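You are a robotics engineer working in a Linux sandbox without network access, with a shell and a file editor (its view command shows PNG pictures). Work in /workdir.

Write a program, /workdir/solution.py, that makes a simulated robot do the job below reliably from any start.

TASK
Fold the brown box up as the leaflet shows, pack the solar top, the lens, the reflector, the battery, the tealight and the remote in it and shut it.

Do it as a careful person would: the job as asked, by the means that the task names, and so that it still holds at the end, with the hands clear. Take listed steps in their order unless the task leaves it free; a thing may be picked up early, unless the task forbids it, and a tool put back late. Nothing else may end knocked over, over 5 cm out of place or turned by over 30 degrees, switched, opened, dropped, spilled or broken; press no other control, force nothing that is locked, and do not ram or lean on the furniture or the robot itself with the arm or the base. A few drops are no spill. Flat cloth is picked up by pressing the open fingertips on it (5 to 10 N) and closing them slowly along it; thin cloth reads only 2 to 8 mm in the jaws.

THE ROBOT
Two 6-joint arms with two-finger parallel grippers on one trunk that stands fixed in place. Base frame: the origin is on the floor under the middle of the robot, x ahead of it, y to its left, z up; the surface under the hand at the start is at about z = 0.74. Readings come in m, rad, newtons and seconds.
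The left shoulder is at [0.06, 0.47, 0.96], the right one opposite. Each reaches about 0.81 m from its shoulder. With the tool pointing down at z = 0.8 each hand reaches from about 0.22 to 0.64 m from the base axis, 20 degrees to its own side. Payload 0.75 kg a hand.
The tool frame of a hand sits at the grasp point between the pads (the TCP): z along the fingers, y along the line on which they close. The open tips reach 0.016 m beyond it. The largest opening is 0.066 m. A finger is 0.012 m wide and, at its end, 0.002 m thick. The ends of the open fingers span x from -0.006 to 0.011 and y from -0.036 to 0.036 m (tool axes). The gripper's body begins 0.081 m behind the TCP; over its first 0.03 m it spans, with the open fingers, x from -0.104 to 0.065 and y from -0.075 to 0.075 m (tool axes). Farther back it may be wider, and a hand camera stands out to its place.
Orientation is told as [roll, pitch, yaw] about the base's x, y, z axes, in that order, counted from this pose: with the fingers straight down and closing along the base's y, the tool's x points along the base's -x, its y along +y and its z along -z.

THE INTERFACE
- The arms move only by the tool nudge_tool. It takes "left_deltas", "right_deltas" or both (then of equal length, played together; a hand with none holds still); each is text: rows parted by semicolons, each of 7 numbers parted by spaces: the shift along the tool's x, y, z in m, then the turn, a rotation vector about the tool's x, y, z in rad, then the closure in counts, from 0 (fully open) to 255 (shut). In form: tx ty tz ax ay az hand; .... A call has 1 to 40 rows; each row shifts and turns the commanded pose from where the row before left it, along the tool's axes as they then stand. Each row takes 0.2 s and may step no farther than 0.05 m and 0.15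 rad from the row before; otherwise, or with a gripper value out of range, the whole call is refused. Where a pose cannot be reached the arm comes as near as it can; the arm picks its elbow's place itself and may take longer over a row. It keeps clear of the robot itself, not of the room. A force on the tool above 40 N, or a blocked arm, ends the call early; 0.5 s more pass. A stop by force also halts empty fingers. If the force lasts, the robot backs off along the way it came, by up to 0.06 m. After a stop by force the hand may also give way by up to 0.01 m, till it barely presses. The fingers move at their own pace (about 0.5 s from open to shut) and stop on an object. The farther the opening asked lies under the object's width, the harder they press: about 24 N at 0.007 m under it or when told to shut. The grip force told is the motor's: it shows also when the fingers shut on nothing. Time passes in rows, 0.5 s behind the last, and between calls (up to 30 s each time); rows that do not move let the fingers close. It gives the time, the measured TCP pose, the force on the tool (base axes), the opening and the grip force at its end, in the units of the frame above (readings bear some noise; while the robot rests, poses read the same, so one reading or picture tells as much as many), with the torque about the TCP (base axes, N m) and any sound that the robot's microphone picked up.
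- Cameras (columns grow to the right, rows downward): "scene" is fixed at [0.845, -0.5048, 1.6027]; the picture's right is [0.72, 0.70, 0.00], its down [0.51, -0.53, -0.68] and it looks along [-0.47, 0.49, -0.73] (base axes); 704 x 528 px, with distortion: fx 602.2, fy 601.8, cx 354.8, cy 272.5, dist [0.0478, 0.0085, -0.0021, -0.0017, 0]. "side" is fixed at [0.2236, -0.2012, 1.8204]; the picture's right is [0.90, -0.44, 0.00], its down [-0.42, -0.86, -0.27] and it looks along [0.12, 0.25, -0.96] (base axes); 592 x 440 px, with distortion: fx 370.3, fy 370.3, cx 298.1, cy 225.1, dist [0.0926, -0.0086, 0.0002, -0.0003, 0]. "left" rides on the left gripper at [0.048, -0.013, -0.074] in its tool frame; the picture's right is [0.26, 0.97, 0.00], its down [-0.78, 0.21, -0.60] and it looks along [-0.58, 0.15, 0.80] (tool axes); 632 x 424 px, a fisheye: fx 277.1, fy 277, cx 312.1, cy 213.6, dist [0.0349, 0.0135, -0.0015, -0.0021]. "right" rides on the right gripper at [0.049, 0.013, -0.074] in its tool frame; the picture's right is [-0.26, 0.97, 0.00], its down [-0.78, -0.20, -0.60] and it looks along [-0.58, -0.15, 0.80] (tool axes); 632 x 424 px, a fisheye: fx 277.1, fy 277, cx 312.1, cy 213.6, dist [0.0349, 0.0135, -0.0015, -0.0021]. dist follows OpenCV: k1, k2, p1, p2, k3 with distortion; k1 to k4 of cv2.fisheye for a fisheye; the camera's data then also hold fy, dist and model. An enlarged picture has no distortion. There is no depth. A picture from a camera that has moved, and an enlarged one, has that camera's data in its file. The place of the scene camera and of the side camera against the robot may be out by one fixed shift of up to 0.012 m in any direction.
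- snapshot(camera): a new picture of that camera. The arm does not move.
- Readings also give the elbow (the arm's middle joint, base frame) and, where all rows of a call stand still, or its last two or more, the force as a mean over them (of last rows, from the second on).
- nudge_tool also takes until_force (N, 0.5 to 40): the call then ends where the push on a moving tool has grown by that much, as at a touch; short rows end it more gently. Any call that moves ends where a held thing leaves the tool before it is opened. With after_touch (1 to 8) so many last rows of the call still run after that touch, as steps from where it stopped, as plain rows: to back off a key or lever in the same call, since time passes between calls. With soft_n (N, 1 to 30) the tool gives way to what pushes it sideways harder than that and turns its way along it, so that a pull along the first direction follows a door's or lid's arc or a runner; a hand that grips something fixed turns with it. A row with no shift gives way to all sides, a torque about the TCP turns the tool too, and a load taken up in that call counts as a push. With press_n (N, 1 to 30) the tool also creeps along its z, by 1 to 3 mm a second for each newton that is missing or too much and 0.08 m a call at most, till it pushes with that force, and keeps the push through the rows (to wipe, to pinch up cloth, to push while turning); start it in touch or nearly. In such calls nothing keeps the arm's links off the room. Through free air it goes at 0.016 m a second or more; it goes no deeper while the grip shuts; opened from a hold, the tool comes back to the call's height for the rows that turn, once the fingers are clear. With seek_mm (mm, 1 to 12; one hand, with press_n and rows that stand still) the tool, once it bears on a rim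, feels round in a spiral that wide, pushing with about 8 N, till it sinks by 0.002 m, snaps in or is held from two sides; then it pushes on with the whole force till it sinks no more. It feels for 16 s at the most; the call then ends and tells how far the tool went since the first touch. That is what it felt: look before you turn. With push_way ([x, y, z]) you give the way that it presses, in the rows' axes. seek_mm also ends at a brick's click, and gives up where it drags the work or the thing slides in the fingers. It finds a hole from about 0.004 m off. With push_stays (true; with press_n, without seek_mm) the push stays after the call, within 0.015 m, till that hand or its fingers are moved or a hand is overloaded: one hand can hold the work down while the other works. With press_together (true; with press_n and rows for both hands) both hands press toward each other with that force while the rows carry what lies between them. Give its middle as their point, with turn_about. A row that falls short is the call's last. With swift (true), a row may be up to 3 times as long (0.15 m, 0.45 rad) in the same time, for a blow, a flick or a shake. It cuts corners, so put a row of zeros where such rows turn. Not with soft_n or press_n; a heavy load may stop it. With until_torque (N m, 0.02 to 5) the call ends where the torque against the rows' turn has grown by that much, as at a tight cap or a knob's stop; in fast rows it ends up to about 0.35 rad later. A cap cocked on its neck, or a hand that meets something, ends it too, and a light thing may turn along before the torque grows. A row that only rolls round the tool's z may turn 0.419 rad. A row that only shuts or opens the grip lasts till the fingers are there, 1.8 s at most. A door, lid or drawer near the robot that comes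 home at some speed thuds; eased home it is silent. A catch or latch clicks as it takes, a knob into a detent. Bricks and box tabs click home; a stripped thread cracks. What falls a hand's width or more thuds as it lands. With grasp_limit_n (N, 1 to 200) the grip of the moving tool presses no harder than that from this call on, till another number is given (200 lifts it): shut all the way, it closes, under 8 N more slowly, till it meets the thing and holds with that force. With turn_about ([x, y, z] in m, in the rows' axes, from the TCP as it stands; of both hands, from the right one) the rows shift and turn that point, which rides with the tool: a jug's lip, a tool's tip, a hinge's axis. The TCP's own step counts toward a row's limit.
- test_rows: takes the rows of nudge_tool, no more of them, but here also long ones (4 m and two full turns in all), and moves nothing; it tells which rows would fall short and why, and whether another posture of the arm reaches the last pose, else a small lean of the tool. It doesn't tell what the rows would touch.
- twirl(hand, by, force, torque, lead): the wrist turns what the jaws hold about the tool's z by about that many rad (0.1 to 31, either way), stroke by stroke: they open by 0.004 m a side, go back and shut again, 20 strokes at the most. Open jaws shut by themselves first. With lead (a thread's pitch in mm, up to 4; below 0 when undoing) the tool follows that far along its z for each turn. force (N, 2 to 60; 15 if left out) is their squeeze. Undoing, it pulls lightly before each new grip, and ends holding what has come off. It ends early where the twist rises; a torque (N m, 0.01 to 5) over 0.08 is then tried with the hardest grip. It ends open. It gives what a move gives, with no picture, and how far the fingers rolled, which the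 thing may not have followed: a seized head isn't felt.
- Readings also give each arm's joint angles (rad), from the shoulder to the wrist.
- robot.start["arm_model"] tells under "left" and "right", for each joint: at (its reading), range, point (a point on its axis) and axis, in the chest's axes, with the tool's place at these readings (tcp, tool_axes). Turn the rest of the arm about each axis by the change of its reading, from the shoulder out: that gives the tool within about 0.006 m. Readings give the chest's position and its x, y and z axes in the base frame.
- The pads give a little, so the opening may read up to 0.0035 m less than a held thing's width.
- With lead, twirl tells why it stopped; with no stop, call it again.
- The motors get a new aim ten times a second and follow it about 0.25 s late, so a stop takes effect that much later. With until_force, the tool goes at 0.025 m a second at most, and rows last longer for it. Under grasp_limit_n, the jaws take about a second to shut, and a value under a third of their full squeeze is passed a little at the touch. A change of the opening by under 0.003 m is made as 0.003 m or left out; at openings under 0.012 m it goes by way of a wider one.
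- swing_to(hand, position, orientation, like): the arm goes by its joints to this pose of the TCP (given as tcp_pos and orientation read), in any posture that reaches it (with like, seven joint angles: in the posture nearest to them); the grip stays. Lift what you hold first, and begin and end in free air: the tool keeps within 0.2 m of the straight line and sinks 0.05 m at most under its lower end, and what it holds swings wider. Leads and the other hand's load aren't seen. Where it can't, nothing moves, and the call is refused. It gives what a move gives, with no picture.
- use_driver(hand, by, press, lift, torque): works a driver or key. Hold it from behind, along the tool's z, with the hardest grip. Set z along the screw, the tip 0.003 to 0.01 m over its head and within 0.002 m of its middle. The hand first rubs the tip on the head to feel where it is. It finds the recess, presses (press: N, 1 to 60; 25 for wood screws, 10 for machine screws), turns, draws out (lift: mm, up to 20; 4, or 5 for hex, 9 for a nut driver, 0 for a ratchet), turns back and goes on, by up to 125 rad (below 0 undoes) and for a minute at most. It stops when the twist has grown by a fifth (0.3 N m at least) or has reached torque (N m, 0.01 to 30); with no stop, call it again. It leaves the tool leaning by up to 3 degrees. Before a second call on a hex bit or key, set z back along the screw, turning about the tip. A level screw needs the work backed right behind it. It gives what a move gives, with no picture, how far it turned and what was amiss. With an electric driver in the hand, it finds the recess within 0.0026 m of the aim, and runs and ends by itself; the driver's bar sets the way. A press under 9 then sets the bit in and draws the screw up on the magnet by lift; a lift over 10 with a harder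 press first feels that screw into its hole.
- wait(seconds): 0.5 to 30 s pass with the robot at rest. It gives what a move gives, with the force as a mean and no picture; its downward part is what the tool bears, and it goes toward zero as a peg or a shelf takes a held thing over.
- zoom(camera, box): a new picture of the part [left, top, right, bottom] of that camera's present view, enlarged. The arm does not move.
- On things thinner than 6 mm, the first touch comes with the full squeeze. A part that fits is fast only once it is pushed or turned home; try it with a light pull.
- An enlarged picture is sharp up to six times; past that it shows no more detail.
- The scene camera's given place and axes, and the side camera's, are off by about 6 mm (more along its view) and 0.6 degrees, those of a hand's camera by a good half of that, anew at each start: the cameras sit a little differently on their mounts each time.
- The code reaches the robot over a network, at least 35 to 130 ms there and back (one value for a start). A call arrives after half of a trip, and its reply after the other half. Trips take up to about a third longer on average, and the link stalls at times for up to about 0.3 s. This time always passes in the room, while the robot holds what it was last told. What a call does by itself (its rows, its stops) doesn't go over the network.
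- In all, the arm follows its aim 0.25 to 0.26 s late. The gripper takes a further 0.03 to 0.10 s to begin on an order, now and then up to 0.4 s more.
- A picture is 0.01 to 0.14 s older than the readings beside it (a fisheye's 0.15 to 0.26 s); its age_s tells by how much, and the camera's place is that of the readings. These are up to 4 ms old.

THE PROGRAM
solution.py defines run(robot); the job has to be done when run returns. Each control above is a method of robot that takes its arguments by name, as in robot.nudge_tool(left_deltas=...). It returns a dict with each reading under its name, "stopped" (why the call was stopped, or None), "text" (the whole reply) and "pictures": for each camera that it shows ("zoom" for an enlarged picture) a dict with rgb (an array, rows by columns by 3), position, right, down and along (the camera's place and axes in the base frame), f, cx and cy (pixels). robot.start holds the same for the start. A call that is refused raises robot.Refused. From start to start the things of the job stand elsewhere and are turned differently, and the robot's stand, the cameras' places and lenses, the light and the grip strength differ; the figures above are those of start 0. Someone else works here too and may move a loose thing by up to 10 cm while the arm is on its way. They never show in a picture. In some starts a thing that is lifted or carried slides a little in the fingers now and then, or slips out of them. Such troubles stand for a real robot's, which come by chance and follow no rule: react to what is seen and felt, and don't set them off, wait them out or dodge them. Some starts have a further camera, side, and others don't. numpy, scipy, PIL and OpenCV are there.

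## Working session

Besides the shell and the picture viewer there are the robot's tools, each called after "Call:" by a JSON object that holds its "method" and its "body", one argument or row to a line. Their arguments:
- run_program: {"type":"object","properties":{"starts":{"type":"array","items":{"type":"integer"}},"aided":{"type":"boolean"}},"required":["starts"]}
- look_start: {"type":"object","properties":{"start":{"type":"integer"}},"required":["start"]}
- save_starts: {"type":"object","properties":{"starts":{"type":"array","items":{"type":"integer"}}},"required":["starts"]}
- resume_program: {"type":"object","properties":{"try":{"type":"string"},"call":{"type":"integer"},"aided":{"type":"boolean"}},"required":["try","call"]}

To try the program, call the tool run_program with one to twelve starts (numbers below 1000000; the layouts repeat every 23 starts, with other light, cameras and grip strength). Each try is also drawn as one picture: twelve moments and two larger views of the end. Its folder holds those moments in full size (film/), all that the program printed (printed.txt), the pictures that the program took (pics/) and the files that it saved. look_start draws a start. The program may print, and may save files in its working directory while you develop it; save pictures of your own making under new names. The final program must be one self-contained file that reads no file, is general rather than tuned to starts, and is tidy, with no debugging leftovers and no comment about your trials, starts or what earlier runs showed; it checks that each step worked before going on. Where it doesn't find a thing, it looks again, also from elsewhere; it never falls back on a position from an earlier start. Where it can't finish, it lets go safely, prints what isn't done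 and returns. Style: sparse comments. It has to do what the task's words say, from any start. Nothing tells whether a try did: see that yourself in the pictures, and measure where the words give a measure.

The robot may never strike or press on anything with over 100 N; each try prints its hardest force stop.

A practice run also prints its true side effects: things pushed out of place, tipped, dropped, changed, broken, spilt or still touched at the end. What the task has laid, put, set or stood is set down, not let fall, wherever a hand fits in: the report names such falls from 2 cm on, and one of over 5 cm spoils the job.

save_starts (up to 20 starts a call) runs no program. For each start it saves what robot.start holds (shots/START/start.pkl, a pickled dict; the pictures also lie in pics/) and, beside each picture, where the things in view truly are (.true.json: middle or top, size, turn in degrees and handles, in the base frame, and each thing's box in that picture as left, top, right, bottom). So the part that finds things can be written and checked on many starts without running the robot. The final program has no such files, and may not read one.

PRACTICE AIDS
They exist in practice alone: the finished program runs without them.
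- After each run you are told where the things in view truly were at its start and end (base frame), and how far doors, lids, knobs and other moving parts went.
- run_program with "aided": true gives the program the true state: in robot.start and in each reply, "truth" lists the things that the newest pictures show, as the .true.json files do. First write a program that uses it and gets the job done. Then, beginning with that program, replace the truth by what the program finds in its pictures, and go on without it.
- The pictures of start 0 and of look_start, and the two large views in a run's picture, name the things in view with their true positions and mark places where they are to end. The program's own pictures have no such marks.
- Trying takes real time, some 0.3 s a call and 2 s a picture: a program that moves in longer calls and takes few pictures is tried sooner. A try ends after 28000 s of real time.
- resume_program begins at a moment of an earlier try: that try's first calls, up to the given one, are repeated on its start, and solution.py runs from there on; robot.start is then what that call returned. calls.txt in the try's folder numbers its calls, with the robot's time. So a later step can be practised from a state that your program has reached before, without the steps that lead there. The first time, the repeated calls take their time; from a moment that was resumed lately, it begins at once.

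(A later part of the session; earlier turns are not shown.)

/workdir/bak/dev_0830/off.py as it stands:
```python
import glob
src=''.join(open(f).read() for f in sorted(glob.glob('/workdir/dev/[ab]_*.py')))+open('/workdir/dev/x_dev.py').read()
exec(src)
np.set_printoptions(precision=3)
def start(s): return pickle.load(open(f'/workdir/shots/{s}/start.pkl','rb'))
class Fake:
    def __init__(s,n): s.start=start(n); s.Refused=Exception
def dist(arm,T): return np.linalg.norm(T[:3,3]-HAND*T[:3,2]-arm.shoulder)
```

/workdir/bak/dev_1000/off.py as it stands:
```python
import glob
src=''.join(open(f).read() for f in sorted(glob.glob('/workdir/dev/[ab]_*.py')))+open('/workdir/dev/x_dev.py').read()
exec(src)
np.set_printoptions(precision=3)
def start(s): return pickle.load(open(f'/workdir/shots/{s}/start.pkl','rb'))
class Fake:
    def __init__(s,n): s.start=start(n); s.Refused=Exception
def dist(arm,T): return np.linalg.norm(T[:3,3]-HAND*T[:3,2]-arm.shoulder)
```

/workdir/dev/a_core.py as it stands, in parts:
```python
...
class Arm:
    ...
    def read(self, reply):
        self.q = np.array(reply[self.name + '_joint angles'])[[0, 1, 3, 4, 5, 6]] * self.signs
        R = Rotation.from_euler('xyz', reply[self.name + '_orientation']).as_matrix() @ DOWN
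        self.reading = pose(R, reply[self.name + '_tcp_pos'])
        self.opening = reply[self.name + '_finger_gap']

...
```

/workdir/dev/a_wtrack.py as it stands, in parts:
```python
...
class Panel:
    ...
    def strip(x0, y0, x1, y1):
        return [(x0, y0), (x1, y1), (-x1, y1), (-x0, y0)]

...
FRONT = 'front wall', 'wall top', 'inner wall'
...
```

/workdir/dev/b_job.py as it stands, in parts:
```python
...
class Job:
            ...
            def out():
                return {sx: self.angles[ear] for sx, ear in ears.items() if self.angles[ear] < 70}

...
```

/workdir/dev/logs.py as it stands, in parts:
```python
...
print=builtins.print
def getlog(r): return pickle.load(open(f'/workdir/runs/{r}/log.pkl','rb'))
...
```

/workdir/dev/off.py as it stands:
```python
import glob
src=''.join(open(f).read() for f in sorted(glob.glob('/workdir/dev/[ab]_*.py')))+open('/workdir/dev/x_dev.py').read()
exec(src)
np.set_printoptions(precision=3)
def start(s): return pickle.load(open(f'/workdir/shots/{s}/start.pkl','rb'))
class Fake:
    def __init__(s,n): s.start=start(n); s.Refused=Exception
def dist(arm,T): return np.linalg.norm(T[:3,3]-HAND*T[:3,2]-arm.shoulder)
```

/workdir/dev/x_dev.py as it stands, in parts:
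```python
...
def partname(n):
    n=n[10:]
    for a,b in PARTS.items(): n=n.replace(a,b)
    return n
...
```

View /workdir/runs/070_start48/film.png

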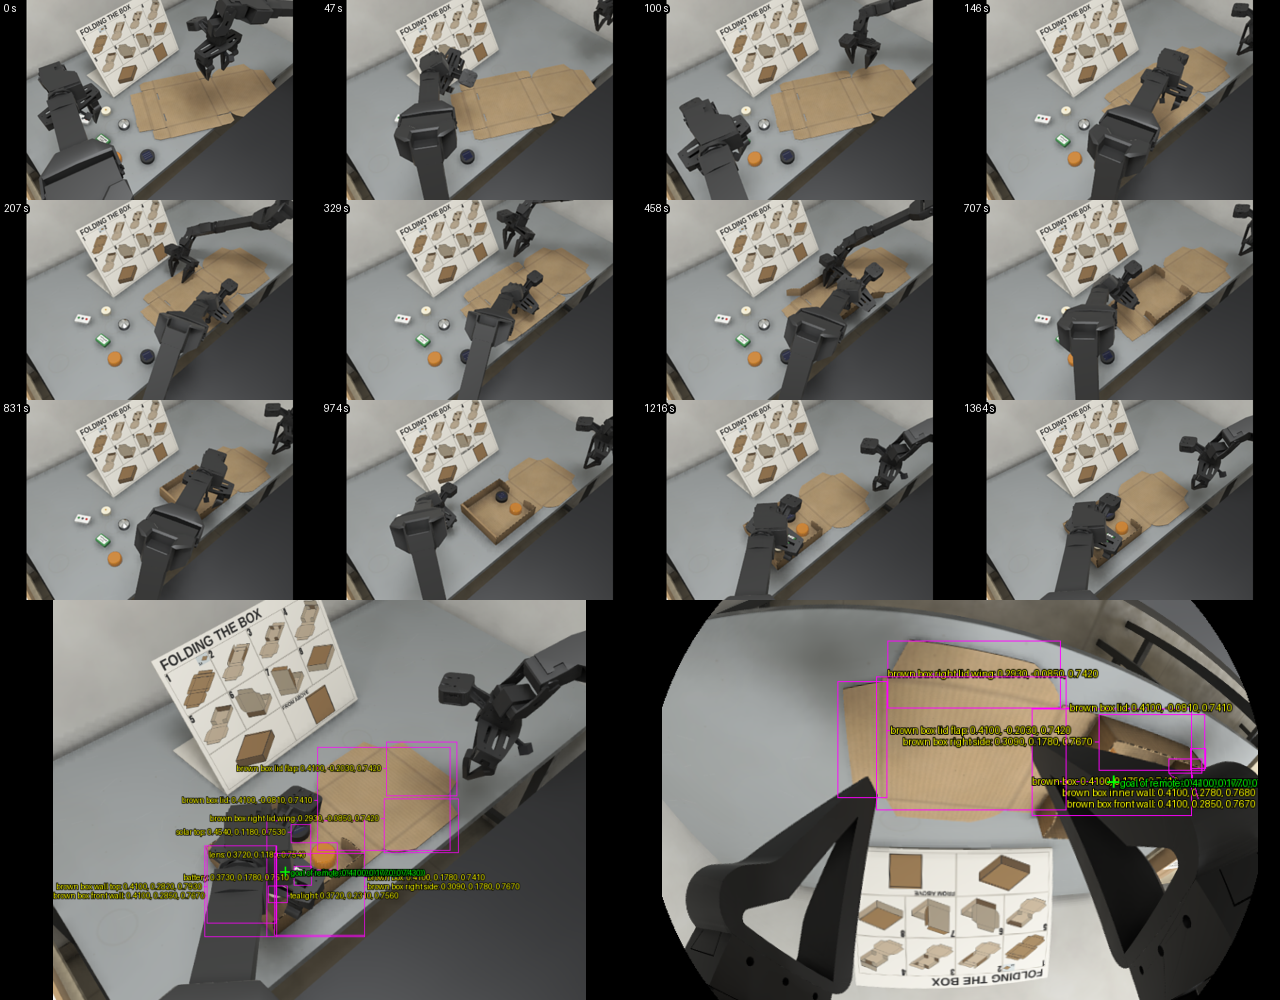

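```bash
cd /workdir/runs; for s in 48 50 51; do echo == $s; sed -n '/## battery 0/,/## tealight/p' 070_start$s/verbose.txt | cut -c1-220; done; sed -n '/## tealight 0/,/## remote/p' 070_start53/verbose.txt | cut -c1-220;  sed -n '/## folding the far wing in 0/,/## creasing/p' 070_start46/verbose.txt | cut -c1-130; sed -n '/## folding the back ears in 0/,/## [cm]/p' 070_start48/verbose.txt | cut -c1-130
```

```text
== 48
(4 -3 15) ## battery 0 call 448
battery   close battery 0.77 [ 2.4 -1.5]
JUMP battery 457 [0.478, 0.319, 0.749] [0.475, 0.301, 0.748] 0.068
TEXT 457 nudge_tool stopped in row 5 (left hand): the held thing left the tool; the commanded pose is now the measured one
stopped: stopped in row 5 (left hand): the held thing left the tool; the commanded pose is now the measured one
(127 285 8 LOST) ## battery 1 call 458
battery 1resync left [-0. -0.  0. -0. -0.  0.]
  sees battery 0.7 [0.5 0.3]
  sees remote 0.55 [0.6 0.3]
  sees tealight 0.6 [0.6 0.2]
  close battery 0.78 [ 0.3 -1. ]
  over 0.96 [-0.7  1.2]
(3 -1 11) ## tealight 0 call 480
== 50
(-1 -5 15) ## battery 0 call 464
battery   close battery 0.78 [ 1.9 -2.1]
JUMP battery 472 [0.45, 0.347, 0.748] [0.434, 0.293, 0.748] 0.064
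stopped: stopped in row 7 (left hand): the held thing left the tool; the commanded pose is now the measured one
(93 270 8 LOST) ## battery 1 call 473
battery 1resync left [ 0. -0. -0. -0.  0.  0.]
  sees tealight 0.74 [0.6 0.2]
  sees remote 0.81 [0.6 0.3]
  sees battery 0.72 [0.4 0.3]
  close battery 0.78 [ 0.6 -1.9]
  over 0.96 [0.4 1.3]
(-2 -0 11) ## tealight 0 call 492
== 51
(0 -2 15) ## battery 0 call 450
battery JUMP battery 452 [0.451, 0.31, 0.748] [0.429, 0.317, 0.749] 0.057
JUMP battery 453 [0.429, 0.317, 0.749] [0.376, 0.331, 0.748] 0.092
  close battery 0.17 [-42.4  -0.7]
## battery 1 call 456
battery 1  sees battery 0.74 [0.4 0.3]
  close battery 0.79 [-2.7 -4.2]
stopped: stopped in row 5 (left hand): the held thing left the tool; the commanded pose is now the measured one
(27 316 8 LOST) ## battery 2 call 467
battery 2resync left [ 0. -0. -0. -0.  0.  0.]
  sees battery 0.74 [0.4 0.3]
  sees remote 0.89 [0.5 0.4]
  sees tealight 0.76 [0.5 0.3]
  close battery 0.79 [-1.  -3.5]
  over 0.97 [-0.2 -1.3]
(1 2 11) ## tealight 0 call 484
(2 -1 11) ## tealight 0 call 459
tealight JUMP tealight 461 [0.532, 0.234, 0.753] [0.545, 0.284, 0.753] 0.069
  close tealight 0.18 [16. 30.]
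## tealight 1 call 464
tealight 1  sees tealight 0.54 [0.5 0.3]
  sees tealight 0.78 [0.5 0.3]
  close tealight 0.79 [-1. -1.]
  over 0.96 [-0.5 -0.1]
(4 1 16) ## remote 0 call 484
## folding the far wing in 0 call 530
folding the far wing in  a 33.42373264389951 e -1.4 3.4 b 0.8 -2.0 Flidwing=40.9 Fside=90.5 [0.403, 0.186] -179.0
 a 43.42373264389951 e -0.6 2.2 b 0.8 -3.4 Flidwing=48.4 Fside=90.5 [0.403, 0.186] -179.0
 a 53.42373264389951 e 2.7 0.9 b -1.4 -4.1 Flidwing=53.0 Fside=90.5 [0.403, 0.186] -179.0
 a 63.42373264389951 e 1.8 -3.0 b -3.2 -1.9 Flidwing=56.2 Fside=90.5 [0.403, 0.186] -179.0
 a 73.42373264389951 e 1.8 -1.7 b -4.5 -0.3 Flidwing=66.4 Fside=90.5 [0.404, 0.185] -180.0
 a 83.42373264389951 e -3.7 1.1 b -2.3 -0.2 Flidwing=77.7 Fside=90.5 [0.404, 0.185] -180.0
 a 93.42373264389951 e -3.5 -0.4 b -0.2 0.5 Flidwing=83.3 Fside=90.5 [0.404, 0.185] -180.0
 a 103.42373264389951 e -2.8 -0.2 b 1.5 0.6 Flidwing=92.0 Fside=90.5 [0.404, 0.185] -180.0
 a 113.42373264389951 e -1.8 -1.4 b 2.7 1.2 Flidwing=100.1 Fside=90.5 [0.404, 0.185] -180.0
 a 123.42373264389951 e -0.5 0.4 b 3.2 0.4 Flidwing=114.2 Fside=90.5 [0.404, 0.185] -180.0
 a 133.4237326438995 e -1.0 2.6 b 3.8 -1.7 Flidwing=127.5 Fside=90.5 [0.404, 0.185] -180.0
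 a 143.4237326438995 e -0.2 -0.2 b 3.6 -2.2 Flidwing=134.0 Fside=90.5 [0.404, 0.185] -180.0
 a 153.4237326438995 e 1.5 0.5 b 2.3 -3.1 Flidwing=145.0 Fside=90.5 [0.404, 0.185] -180.0
 a 163.4237326438995 e 1.9 2.5 b 0.6 -4.9 Flidwing=159.0 Fside=90.5 [0.404, 0.185] -180.0
 a 174 e 0.4 1.1 b -0.5 -5.6 Flidwing=168.3 Fside=90.5 [0.404, 0.185] -180.0
 a 174 e 1.0 0.1 b -1.1 -5.6 Flidwing=168.1 Fside=90.5 [0.404, 0.185] -180.0
 a 174 e 0.6 -0.5 b -1.5 -5.4 Flidwing=167.3 Fside=90.5 [0.404, 0.185] -180.0
 q92 [1 1 -0.2] Fwing=92/0 @0.405,0.186,-0
## folding the far wing in 1 call 572
folding the far wing in 1 a 93.83557156120948 e -5.9 13.9 b 3.5 -8.4 Nside=90.1 Flidwing=117.8 [0.404, 0.185] -180.0
 a 103.83557156120948 e -1.2 8.8 b 2.8 -14.1 Nside=90.1 Flidwing=113.9 [0.404, 0.185] -180.0
 a 113.83557156120948 e 0.4 4.1 b 0.0 -16.8 Nside=90.1 Flidwing=117.7 [0.404, 0.185] -180.0
 a 123.83557156120948 e 0.0 2.2 b -2.9 -17.9 Nside=90.1 Flidwing=122.3 [0.404, 0.185] -180.0
 a 133.83557156120946 e -1.8 -0.1 b -4.9 -17.1 Nside=90.1 Flidwing=127.7 [0.404, 0.185] -180.0
 a 143.83557156120946 e -3.8 -2.5 b -5.5 -14.5 Nside=90.1 Flidwing=133.9 [0.404, 0.185] -180.0
 a 153.83557156120946 e -3.3 -1.1 b -6.0 -12.6 Nside=90.1 Flidwing=145.3 [0.404, 0.185] -180.0
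 a 163.83557156120946 e -3.6 -5.0 b -5.9 -8.4 Nside=90.1 Flidwing=147.5 [0.404, 0.185] -180.0
 a 174 e -3.7 0.1 b -5.1 -7.3 Nside=90.1 Flidwing=168.7 [0.404, 0.185] -180.0
 a 174 e -3.3 -0.3 b -3.1 -7.1 Nside=90.1 Flidwing=167.4 [0.404, 0.185] -180.0
 a 174 e -2.4 -0.5 b -1.6 -6.8 Nside=90.1 Flidwing=166.6 [0.404, 0.185] -180.0
 q92 [1 1 -0.1] Fwing=101/0 @0.405,0.186,-0
## creasing the near wing 0 call 604
## folding the back ears in 0 call 254
folding the back ears in  a 20 e [-1.4  1.4 -0.8] Nbear=20.8 [0.399, -0.091] 180.0
 a 50 e [-1.1  1.8  1. ] Nside=86.9 Nbear=54.8 [0.399, -0.091] 180.0
 a 80 e [1.5 0.6 1.3] Nside=87.3 Nbear=84.8 [0.399, -0.091] 180.0
 a 110 e [-2.  -1.3 -0.6] Nside=86.9 Nbear=111.7 [0.399, -0.091] 180.0
 a 140 e [-0.8 -1.1 -1.4] Nside=85.6 Nbear=139.4 [0.399, -0.091] 180.0
 a 158 e [-1.  -2.1 -0.6] Nside=82.4 Nbear=153.0 [0.399, -0.091] 180.0
 a 158 e [0.7 0.6 1.7] Nside=82.3 Nbear=151.1 [0.399, -0.091] 180.0
 a 158 e [-1.5  0.6 -1.4] Nside=82.3 Nbear=154.2 [0.4, -0.091] 180.0
 q90 [-1 1 -0.2] Nbear=91/-28 Fbear=-42/0 @0.399,-0.090,-0
## folding the back ears in 1 call 279
folding the back ears in 1 a 20 e [-1.4  0.3 -3.2] Fbear=24.8 [0.4, -0.092] 180.0
 a 50 e [-1.5  0.7 -0.4] Fbear=55.6 [0.4, -0.092] 179.0
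 a 80 e [2.3 1.7 1.2] Fbear=84.6 [0.4, -0.092] 179.0
 a 110 e [ 1.2 -0.6  1.5] Fbear=109.1 [0.4, -0.092] 179.0
 a 140 e [ 3.2 -3.5  1.8] Fbear=134.1 Fside=83.6 [0.4, -0.092] 179.0
 a 158 e [ 2.4 -0.3  1.3] Fbear=152.6 Fside=83.3 [0.4, -0.092] 179.0
 a 158 e [-0.3  0.3 -1. ] Fbear=150.6 Fside=83.3 [0.4, -0.092] 179.0
 a 158 e [-1.6 -0.6 -1.2] Fbear=149.1 Fside=82.9 [0.4, -0.092] 179.0
 q92 [-1 1 0.8] Fbear=87/0 @0.399,-0.091,-0
## creasing the front wall 0 call 303
```

```bash
cd /workdir/runs; sed 's/JUMP.*//' 070_start48/out.txt | sed -n '6,14p' | cut -c1-200; cat > /workdir/dev/errs.py <<'E'
"""errs.py RUN : prints retries and survey lines whose estimate differs from fresh truth"""
import sys,glob,pickle,re
exec(open('/workdir/dev/logs.py').read())
for d in sorted(glob.glob(f'/workdir/runs/{sys.argv[1]}_start*')):
    r=d.split('/')[-1]; L=getlog(r); out=[]; qs=[]
    for i,e in enumerate(L):
        if 'angles' not in e: continue
        for n,t in e['truth'].items():
            if 'now' in t and n.startswith('brown box') and n in e['fresh']:
                k=partname(n)
                if k in FRONT[1:] or 'ear' in k and e['angles']['front wall']>80: continue
                if abs(e['angles'][k]-t['now'])>8: out.append(f"[{i}]{k}:{e['angles'][k]:.0f}/{t['now']:.0f}")
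    o=open(d+'/out.txt').read(); v=open(d+'/verbose.txt').read()
    retr=[f'{m[0]}#{m[1]}' for m in re.findall(r'## (.*) ([1-9]) call',v) if 'moving' not in m[0]]
    print(r[4:],open(d+'/printed.txt').read().strip().split('\n')[-1][:70],'minq',min(map(int,re.findall(r' q(\d+)',o))),'stops',v.count('passed its limit')//1,'blocked',v.count('out of reach'),*retr,'|',*out)
E
python3 /workdir/dev/errs.py 070
```

```text
creasing the far side 
 q94 [-1 3 0.0] Nside=13/13 Fside=13/0 @0.398,-0.084,-1
folding the far side up  q91 [-1 2 -0.0] Fside=91/0 Ffear=-41/0 Fbear=128/0 @0.396,-0.085,-1
folding the near side up  q88 [-1 1 -0.1] Nside=84/84 Nfear=-27/-28 Nbear=-27/-28 @0.398,-0.089,-0
folding the front ears in  q87 [-1 1 -0.1] Nfear=90/92 Fside=86/0 Ffear=91/0 @0.398,-0.089,-0
folding the back ears in  q90 [-1 1 -0.2] Nbear=91/-28 Fbear=-42/0 @0.399,-0.090,-0
folding the back ears in 1 q92 [-1 1 0.8] Fbear=87/0 @0.399,-0.091,-0
creasing the front wall 

start46 DONE minq 78 stops 0 blocked 0 folding the far wing in#1 |
start48 FAILED creasing the far wing: Trouble('creasing the far wing did not w minq 87 stops 4 blocked 0 folding the back ears in#1 lens#1 battery#1 creasing the far wing#1 creasing the far wing#2 |
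start50 FAILED creasing the far wing: Trouble('creasing the far wing did not w minq 79 stops 4 blocked 0 battery#1 creasing the far wing#1 creasing the far wing#2 |
start51 FAILED creasing the far wing: Trouble('creasing the far wing did not w minq 89 stops 4 blocked 0 battery#1 battery#2 creasing the far wing#1 creasing the far wing#2 |
start52 DONE minq 88 stops 0 blocked 0 | [52]front wall:99/89
start53 DONE minq 83 stops 0 blocked 0 tealight#1 |
start63 DONE minq 87 stops 2 blocked 0 creasing the far wing#1 | [54]front wall:98/89
start66 FAILED creasing the far wing: Trouble('creasing the far wing did not w minq 92 stops 4 blocked 0 creasing the far wing#1 creasing the far wing#2 |
```

```bash
cd /workdir; ls dev; wc -l dev/*.py
```

```text
0_head.py
a_core.py
a_fold.py
a_vis.py
a_wtrack.py
a_xitems.py
a_ypack.py
an7.py
an8.py
an_cal.py
an_cal2.py
an_cal3.py
an_id.py
an_id2.py
an_id3.py
an_k.py
armlog.pkl
b_job.py
dry.py
dry2.py
e1.py
e2.py
e3.py
e4.py
e5.py
e6.py
e7.py
e_cal.py
e_cal2.py
e_fing.py
e_id.py
errs.py
final.sh
fit0.py
geo0.py
lib0.py
lib1.py
logs.py
masks.pkl
mk.sh
off.py
t1.py
ti.py
tt.py
vis.py
vopt.py
x1.py
x10.py
x11.py
x12.py
x13.py
x14.py
x15.py
x16.py
x17.py
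x18.py
x19.py
x2.py
x20.py
x21.py
x22.py
x23.py
x24.py
x3.py
x30.py
x31.py
x32.py
x33.py
x4.py
x40.py
x41.py
x42.py
x43.py
x5.py
x6.py
x7.py
x8.py
x9.py
x_dev.py
     4 dev/0_head.py
   266 dev/a_core.py
   524 dev/a_fold.py
   131 dev/a_vis.py
   192 dev/a_wtrack.py
    71 dev/a_xitems.py
    83 dev/a_ypack.py
    27 dev/an7.py
    15 dev/an8.py
    17 dev/an_cal.py
    41 dev/an_cal2.py
    49 dev/an_cal3.py
    25 dev/an_id.py
     8 dev/an_id2.py
    20 dev/an_id3.py
    19 dev/an_k.py
   276 dev/b_job.py
    94 dev/dry.py
    10 dev/dry2.py
    11 dev/e1.py
    20 dev/e2.py
    16 dev/e3.py
    15 dev/e4.py
    22 dev/e5.py
    22 dev/e6.py
    23 dev/e7.py
    20 dev/e_cal.py
    19 dev/e_cal2.py
    22 dev/e_fing.py
    25 dev/e_id.py
    15 dev/errs.py
    69 dev/fit0.py
    19 dev/geo0.py
    67 dev/lib0.py
    86 dev/lib1.py
    21 dev/logs.py
     8 dev/off.py
    10 dev/t1.py
    20 dev/ti.py
    25 dev/tt.py
    29 dev/vis.py
    56 dev/vopt.py
    11 dev/x1.py
    71 dev/x10.py
    28 dev/x11.py
     7 dev/x12.py
    19 dev/x13.py
     4 dev/x14.py
    19 dev/x15.py
    20 dev/x16.py
    11 dev/x17.py
    14 dev/x18.py
    14 dev/x19.py
    25 dev/x2.py
    14 dev/x20.py
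     5 dev/x21.py
    10 dev/x22.py
    10 dev/x23.py
    14 dev/x24.py
    27 dev/x3.py
    10 dev/x30.py
     5 dev/x31.py
     5 dev/x32.py
    24 dev/x33.py
    24 dev/x4.py
     5 dev/x40.py
    26 dev/x41.py
    21 dev/x42.py
    13 dev/x43.py
    17 dev/x5.py
    26 dev/x6.py
    18 dev/x7.py
    50 dev/x8.py
    31 dev/x9.py
   168 dev/x_dev.py
  3278 total
```

```bash
cd /workdir; cat dev/0_head.py dev/a_core.py
```

```text
"""Folds a flat mailer box, packs six things in it and shuts it, with two arms and their wrist cameras.

The box's frame has its origin under the middle of the base, y towards the front wall and x along that wall, away from the robot.
"""
import re

import cv2
import numpy as np
from scipy.ndimage import map_coordinates
from scipy.optimize import least_squares
from scipy.spatial.transform import Rotation

X, Y, Z = np.eye(3)
inv = np.linalg.inv
DOWN = np.diag([-1., 1., -1.])
UPPER_ARM, FOREARM, HAND = .3059, .3, .1998
UPPER_BEND = np.arctan2(.3, .06)
JOINT_LOW = np.array([-3.0, -1.78, .07, -3.0, -1.8, -3.0])
JOINT_HIGH = np.array([3.0, 1.2, 3.07, 3.0, 2.16, 3.0])
JOINT_FRICTION = np.array([.0035, .012, .0075, .004, .004, .004])
JOINT_STIFFNESS = np.array([110., 265., 230., 60., 80., 15.])
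OPEN = .066
HAND_BODY = np.array([(x, side * y, z) for side in (-1, 1) for x, y, z in (
    (.02, .076, -.072), (-.02, .076, -.072), (.02, .076, -.1), (-.02, .076, -.1), (.065, .027, -.074), (-.104, .026, -.085))])
TABLE, CARD = .74, .003


class Trouble(Exception):
    pass


def unit(v):
    v = np.asarray(v, float)
    return v / np.linalg.norm(v)


def polar(degrees):
    return np.array([np.cos(np.radians(degrees)), 0, np.sin(np.radians(degrees))])


def pose(R=np.eye(3), p=(0, 0, 0)):
    T = np.eye(4)
    T[:3, :3], T[:3, 3] = R, p
    return T


def shift(*p):
    return pose(p=np.hstack(p))


def rot(axis, degrees):
    return Rotation.from_rotvec(unit(axis) * np.radians(degrees)).as_matrix()


def turn(axis, degrees, about=(0, 0, 0)):
    R = rot(axis, degrees)
    return pose(R, np.asarray(about) - R @ about)


def from_vector(v):
    return pose(Rotation.from_rotvec(v[3:]).as_matrix(), v[:3])


def to_vector(T):
    return np.r_[T[:3, 3], Rotation.from_matrix(T[:3, :3]).as_rotvec()]


def apply(T, points):
    return np.asarray(points, float) @ T[:3, :3].T + T[:3, 3]


def facing(z, y):
    """Tool axes with the fingers along z, closing as nearly along y as can be."""
    z = unit(z)
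    y = unit(np.asarray(y, float) - np.dot(y, z) * z)
    return np.array([np.cross(y, z), y, z]).T


def fingertip(side=0, gap=0.):
    return np.array([.006, side * gap / 2, .016])


def tool_at(R, place, point=fingertip()):
    return pose(R, np.asarray(place, float) - R @ point)


class Arm:
    """Kinematics of one arm, its calibration and the state of its joints' friction."""

    def __init__(self, name, reply):
        self.name = name
        self.shoulder = np.array(reply['arm_model'][name]['point'][1]) + reply['chest position']
        self.signs = np.array([-1, 1, 1, -1, 1, -1]) if name == 'left' else np.ones(6)
        self.offsets, self.mount, self.eye = np.zeros(6), np.eye(4), None
        self.gap = reply[name + '_finger_gap']
        self.trim, self.astray = np.zeros(6), False
        self.read(reply)
        self.restart()

    def read(self, reply):
        self.q = np.array(reply[self.name + '_joint angles'])[[0, 1, 3, 4, 5, 6]] * self.signs
        R = Rotation.from_euler('xyz', reply[self.name + '_orientation']).as_matrix() @ DOWN
        self.reading = pose(R, reply[self.name + '_tcp_pos'])
        self.opening = reply[self.name + '_finger_gap']

    def restart(self):
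        self.sent, self.aim, self.way = self.reading, self.q, np.zeros(6)

    def forward(self, q):
        rise, dip = UPPER_BEND - q[1], q[1] + q[2] - np.pi / 2
        r = UPPER_ARM * np.cos(rise) + FOREARM * np.cos(dip)
        z = UPPER_ARM * np.sin(rise) - FOREARM * np.sin(dip)
        R = (Rotation.from_euler('ZY', [q[0], dip]) * Rotation.from_euler('XYX', q[3:])).as_matrix() @ rot(Y, 90)
        return pose(R, self.shoulder + [r * np.cos(q[0]), r * np.sin(q[0]), z] + HAND * R[:, 2])

    def true(self, q):
        return self.mount @ self.forward(q + self.offsets)

    def solve(self, T, near=None, slack=1e-6):
        """Joint readings that put the real tool at T, give or take some slack, or None."""
        S = inv(self.mount) @ T
        w = S[:3, 3] - HAND * S[:3, 2] - self.shoulder
        r, d = np.hypot(w[0], w[1]), np.clip(np.linalg.norm(w), .1, UPPER_ARM + FOREARM - .003)
        waist = np.arctan2(w[1], w[0])
        rise = np.arctan2(w[2], r) + np.arccos((UPPER_ARM ** 2 + d * d - FOREARM ** 2) / (2 * UPPER_ARM * d))
        dip = -np.arctan2(w[2] - UPPER_ARM * np.sin(rise), r - UPPER_ARM * np.cos(rise))
        M = Rotation.from_euler('ZY', [waist, dip]).as_matrix().T @ S[:3, :3] @ rot(Y, -90)
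        a, b, c = Rotation.from_matrix(M).as_euler('XYX')
        if near is not None and np.cos(a - near[3]) < 0:
            a, b, c = a - np.copysign(np.pi, a), -b, c - np.copysign(np.pi, c)
        q = np.array([waist, UPPER_BEND - rise, dip + np.pi / 2 - UPPER_BEND + rise, a, b, c]) - self.offsets
        q = np.clip(q, JOINT_LOW, JOINT_HIGH)
        return q if (abs(self.true(q) - T) * [1, 1, 1, 3]).max() < slack else None

    def reach(self, T, near=None):
        q = self.solve(T, near, .06)
        if q is None:
            raise Trouble(f'the {self.name} hand cannot reach {np.round(T[:3, 3], 3)}')
        return q

    def order(self, q):
        """The pose to command so that sag and friction leave the joints at q, but short of the robot's platform."""
        self.way = np.clip(self.way + (q - self.aim) / .001, -1, 1)
        self.aim = q
        upper, fore = UPPER_ARM * np.cos(UPPER_BEND - q[1]), FOREARM * np.sin(q[1] + q[2])
        sag = np.array([0, .004 + .045 * upper + .025 * fore, .025 * fore, 0, 0, 0])
        T = self.forward(q + JOINT_FRICTION * self.way - sag + self.trim)
        x, _, z = apply(T, HAND_BODY).T
        return shift(max(0, *np.interp(z, [.825, .87, .9], [.176, .162, 0]) - x), 0, 0) @ T

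    def pushing(self, T, force, point=fingertip()):
        """The pose to aim at so that the point of a tool held up at T pushes with that force."""
        q = self.reach(T)
        J = np.array([apply(self.true(q + e * 1e-5), point) - apply(T, point) for e in np.eye(6)]) / 1e-5
        return self.true(q + J @ force / JOINT_STIFFNESS)

    @property
    def now(self):
        return self.true(self.q)

    @property
    def goal(self):
        return self.true(self.aim)

    def tip(self, side=0):
        return apply(self.now, fingertip(side, self.opening))


class Rig:
    def __init__(self, robot):
        self.robot, self.clicks = robot, 0
        self.left, self.right = self.arms = [Arm(name, robot.start) for name in ('left', 'right')]

    def call(self, control, **arguments):
        reply = getattr(self.robot, control)(**arguments)
        self.clicks += ' '.join(re.findall(r'heard:.*', reply['text'])).count('click')
        for arm in self.arms:
            arm.read(reply)
            arm.astray |= bool(reply['stopped']) or f'{arm.name} hand out of reach' in reply['text']
        return reply

    def swing(self, arm, T):
        q = arm.reach(T)
        sent = arm.order(q)
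        angles = Rotation.from_matrix(sent[:3, :3] @ DOWN).as_euler('xyz')
        like = np.insert(q * arm.signs, 2, 0)
        self.call('swing_to', hand=arm.name, position=sent[:3, 3].tolist(), orientation=angles.tolist(), like=like.tolist())
        arm.sent, arm.astray = sent, False

    def move(self, ways, step=.03, **options):
        """Takes each arm through its waypoints: poses, or (pose, gap) pairs. False where a force stopped it."""
        ways = {arm: [w if isinstance(w, tuple) else (w, None) for w in way] for arm, way in ways.items()}
        length = max(map(len, ways.values()))
        last = {arm: (arm.goal, arm.gap, arm.aim) for arm in ways}
        plan = {arm: [] for arm in ways}
        for i in range(length):
            targets = {arm: way[min(i, len(way) - 1)] for arm, way in ways.items()}
            moves = {arm: to_vector(inv(last[arm][0]) @ targets[arm][0]) for arm in ways}
            count = max(max(np.linalg.norm(v[:3]) / step, np.linalg.norm(v[3:]) / min(.09, step * 10)) for v in moves.values())
            count = max(1, int(np.ceil(count - .01)))
            for arm, (T, gap) in targets.items():
                start, first_gap, q = last[arm]
                gap = first_gap if gap is None else gap
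                for t in np.arange(1, count + 1) / count:
                    q = arm.reach(start @ from_vector(moves[arm] * t), q)
                    plan[arm].append((q, first_gap + t * (gap - first_gap)))
                last[arm] = T, gap, q
        return self.play(plan, **options)

    def play(self, plan, **options):
        """Runs rows of (joints, gap) for each arm."""
        done, length = 0, max(map(len, plan.values()))
        while done < length:
            texts = {}
            for arm, rows in plan.items():
                lines = []
                for q, arm.gap in rows[done:done + 40]:
                    sent = arm.order(q)
                    closure = int(np.clip(round(255 * (1 - arm.gap / OPEN)), 0, 255))
                    step = to_vector(inv(arm.sent) @ sent)
                    step /= max(1, np.linalg.norm(step[:3]) / .049, np.linalg.norm(step[3:]) / .148)
                    lines.append(' '.join(f'{v:.6f}' for v in step) + f' {closure}')
                    arm.sent = arm.sent @ from_vector(step)
                texts[arm.name + '_deltas'] = ';'.join(lines)
            stopped = self.call('nudge_tool', **texts, **options)['stopped']
            if not stopped:
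                done += 40
                continue
            print('stopped:', stopped)  # note(
            for arm in plan:
                arm.restart()
            row = re.search(r'row (\d+)', stopped)
            if not (row and 'left the tool' in stopped):
                return False
            done += int(row[1])
        return True

    def travel(self, goals):
        """Takes arms through free air by their joints, each to a pose or a (pose, gap) pair."""
        goals = {arm: goal if isinstance(goal, tuple) else (goal, arm.gap) for arm, goal in goals.items()}
        ends = {arm: arm.reach(T) for arm, (T, _) in goals.items()}
        count = max(np.abs(q - arm.aim) @ [.5, .5, .4, .25, .3, .25] for arm, q in ends.items())
        shares = np.linspace(0, 1, int(count / .04) + 3)[1:]
        plan = {arm: [(arm.aim + t * (q - arm.aim), goals[arm][1]) for t in shares] for arm, q in ends.items()}
        if not self.play(plan):
            raise Trouble('a hand met something on its way')
        for arm, (T, _) in goals.items():
            if arm.astray or np.abs(arm.q - arm.aim).max() > .04:
                print('resync', arm.name, arm.q - arm.aim)  # note(
                self.swing(arm, T)

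    def settle(self, arms, tolerance=.001, tries=4):
        """In free air: corrects what the friction model left over."""
        goals = {arm: arm.goal for arm in arms}
        for _ in range(tries):
            off = [arm for arm in arms if np.linalg.norm(apply(goals[arm], fingertip()) - arm.tip()) > tolerance]
            if not off:
                return
            for arm in off:
                arm.trim = np.clip(arm.trim + .8 * (arm.aim - arm.q), -.015, .015)
                arm.aim = arm.q
            self.move({arm: [goals[arm]] for arm in off})

    def look(self, camera, pause=.6):
        if pause:
            self.call('wait', seconds=pause)
        return self.view(self.robot.snapshot(camera=camera), camera)

    def view(self, reply, camera):
        return View(reply['pictures'][camera], camera, {arm.name: arm for arm in self.arms}.get(camera))
```

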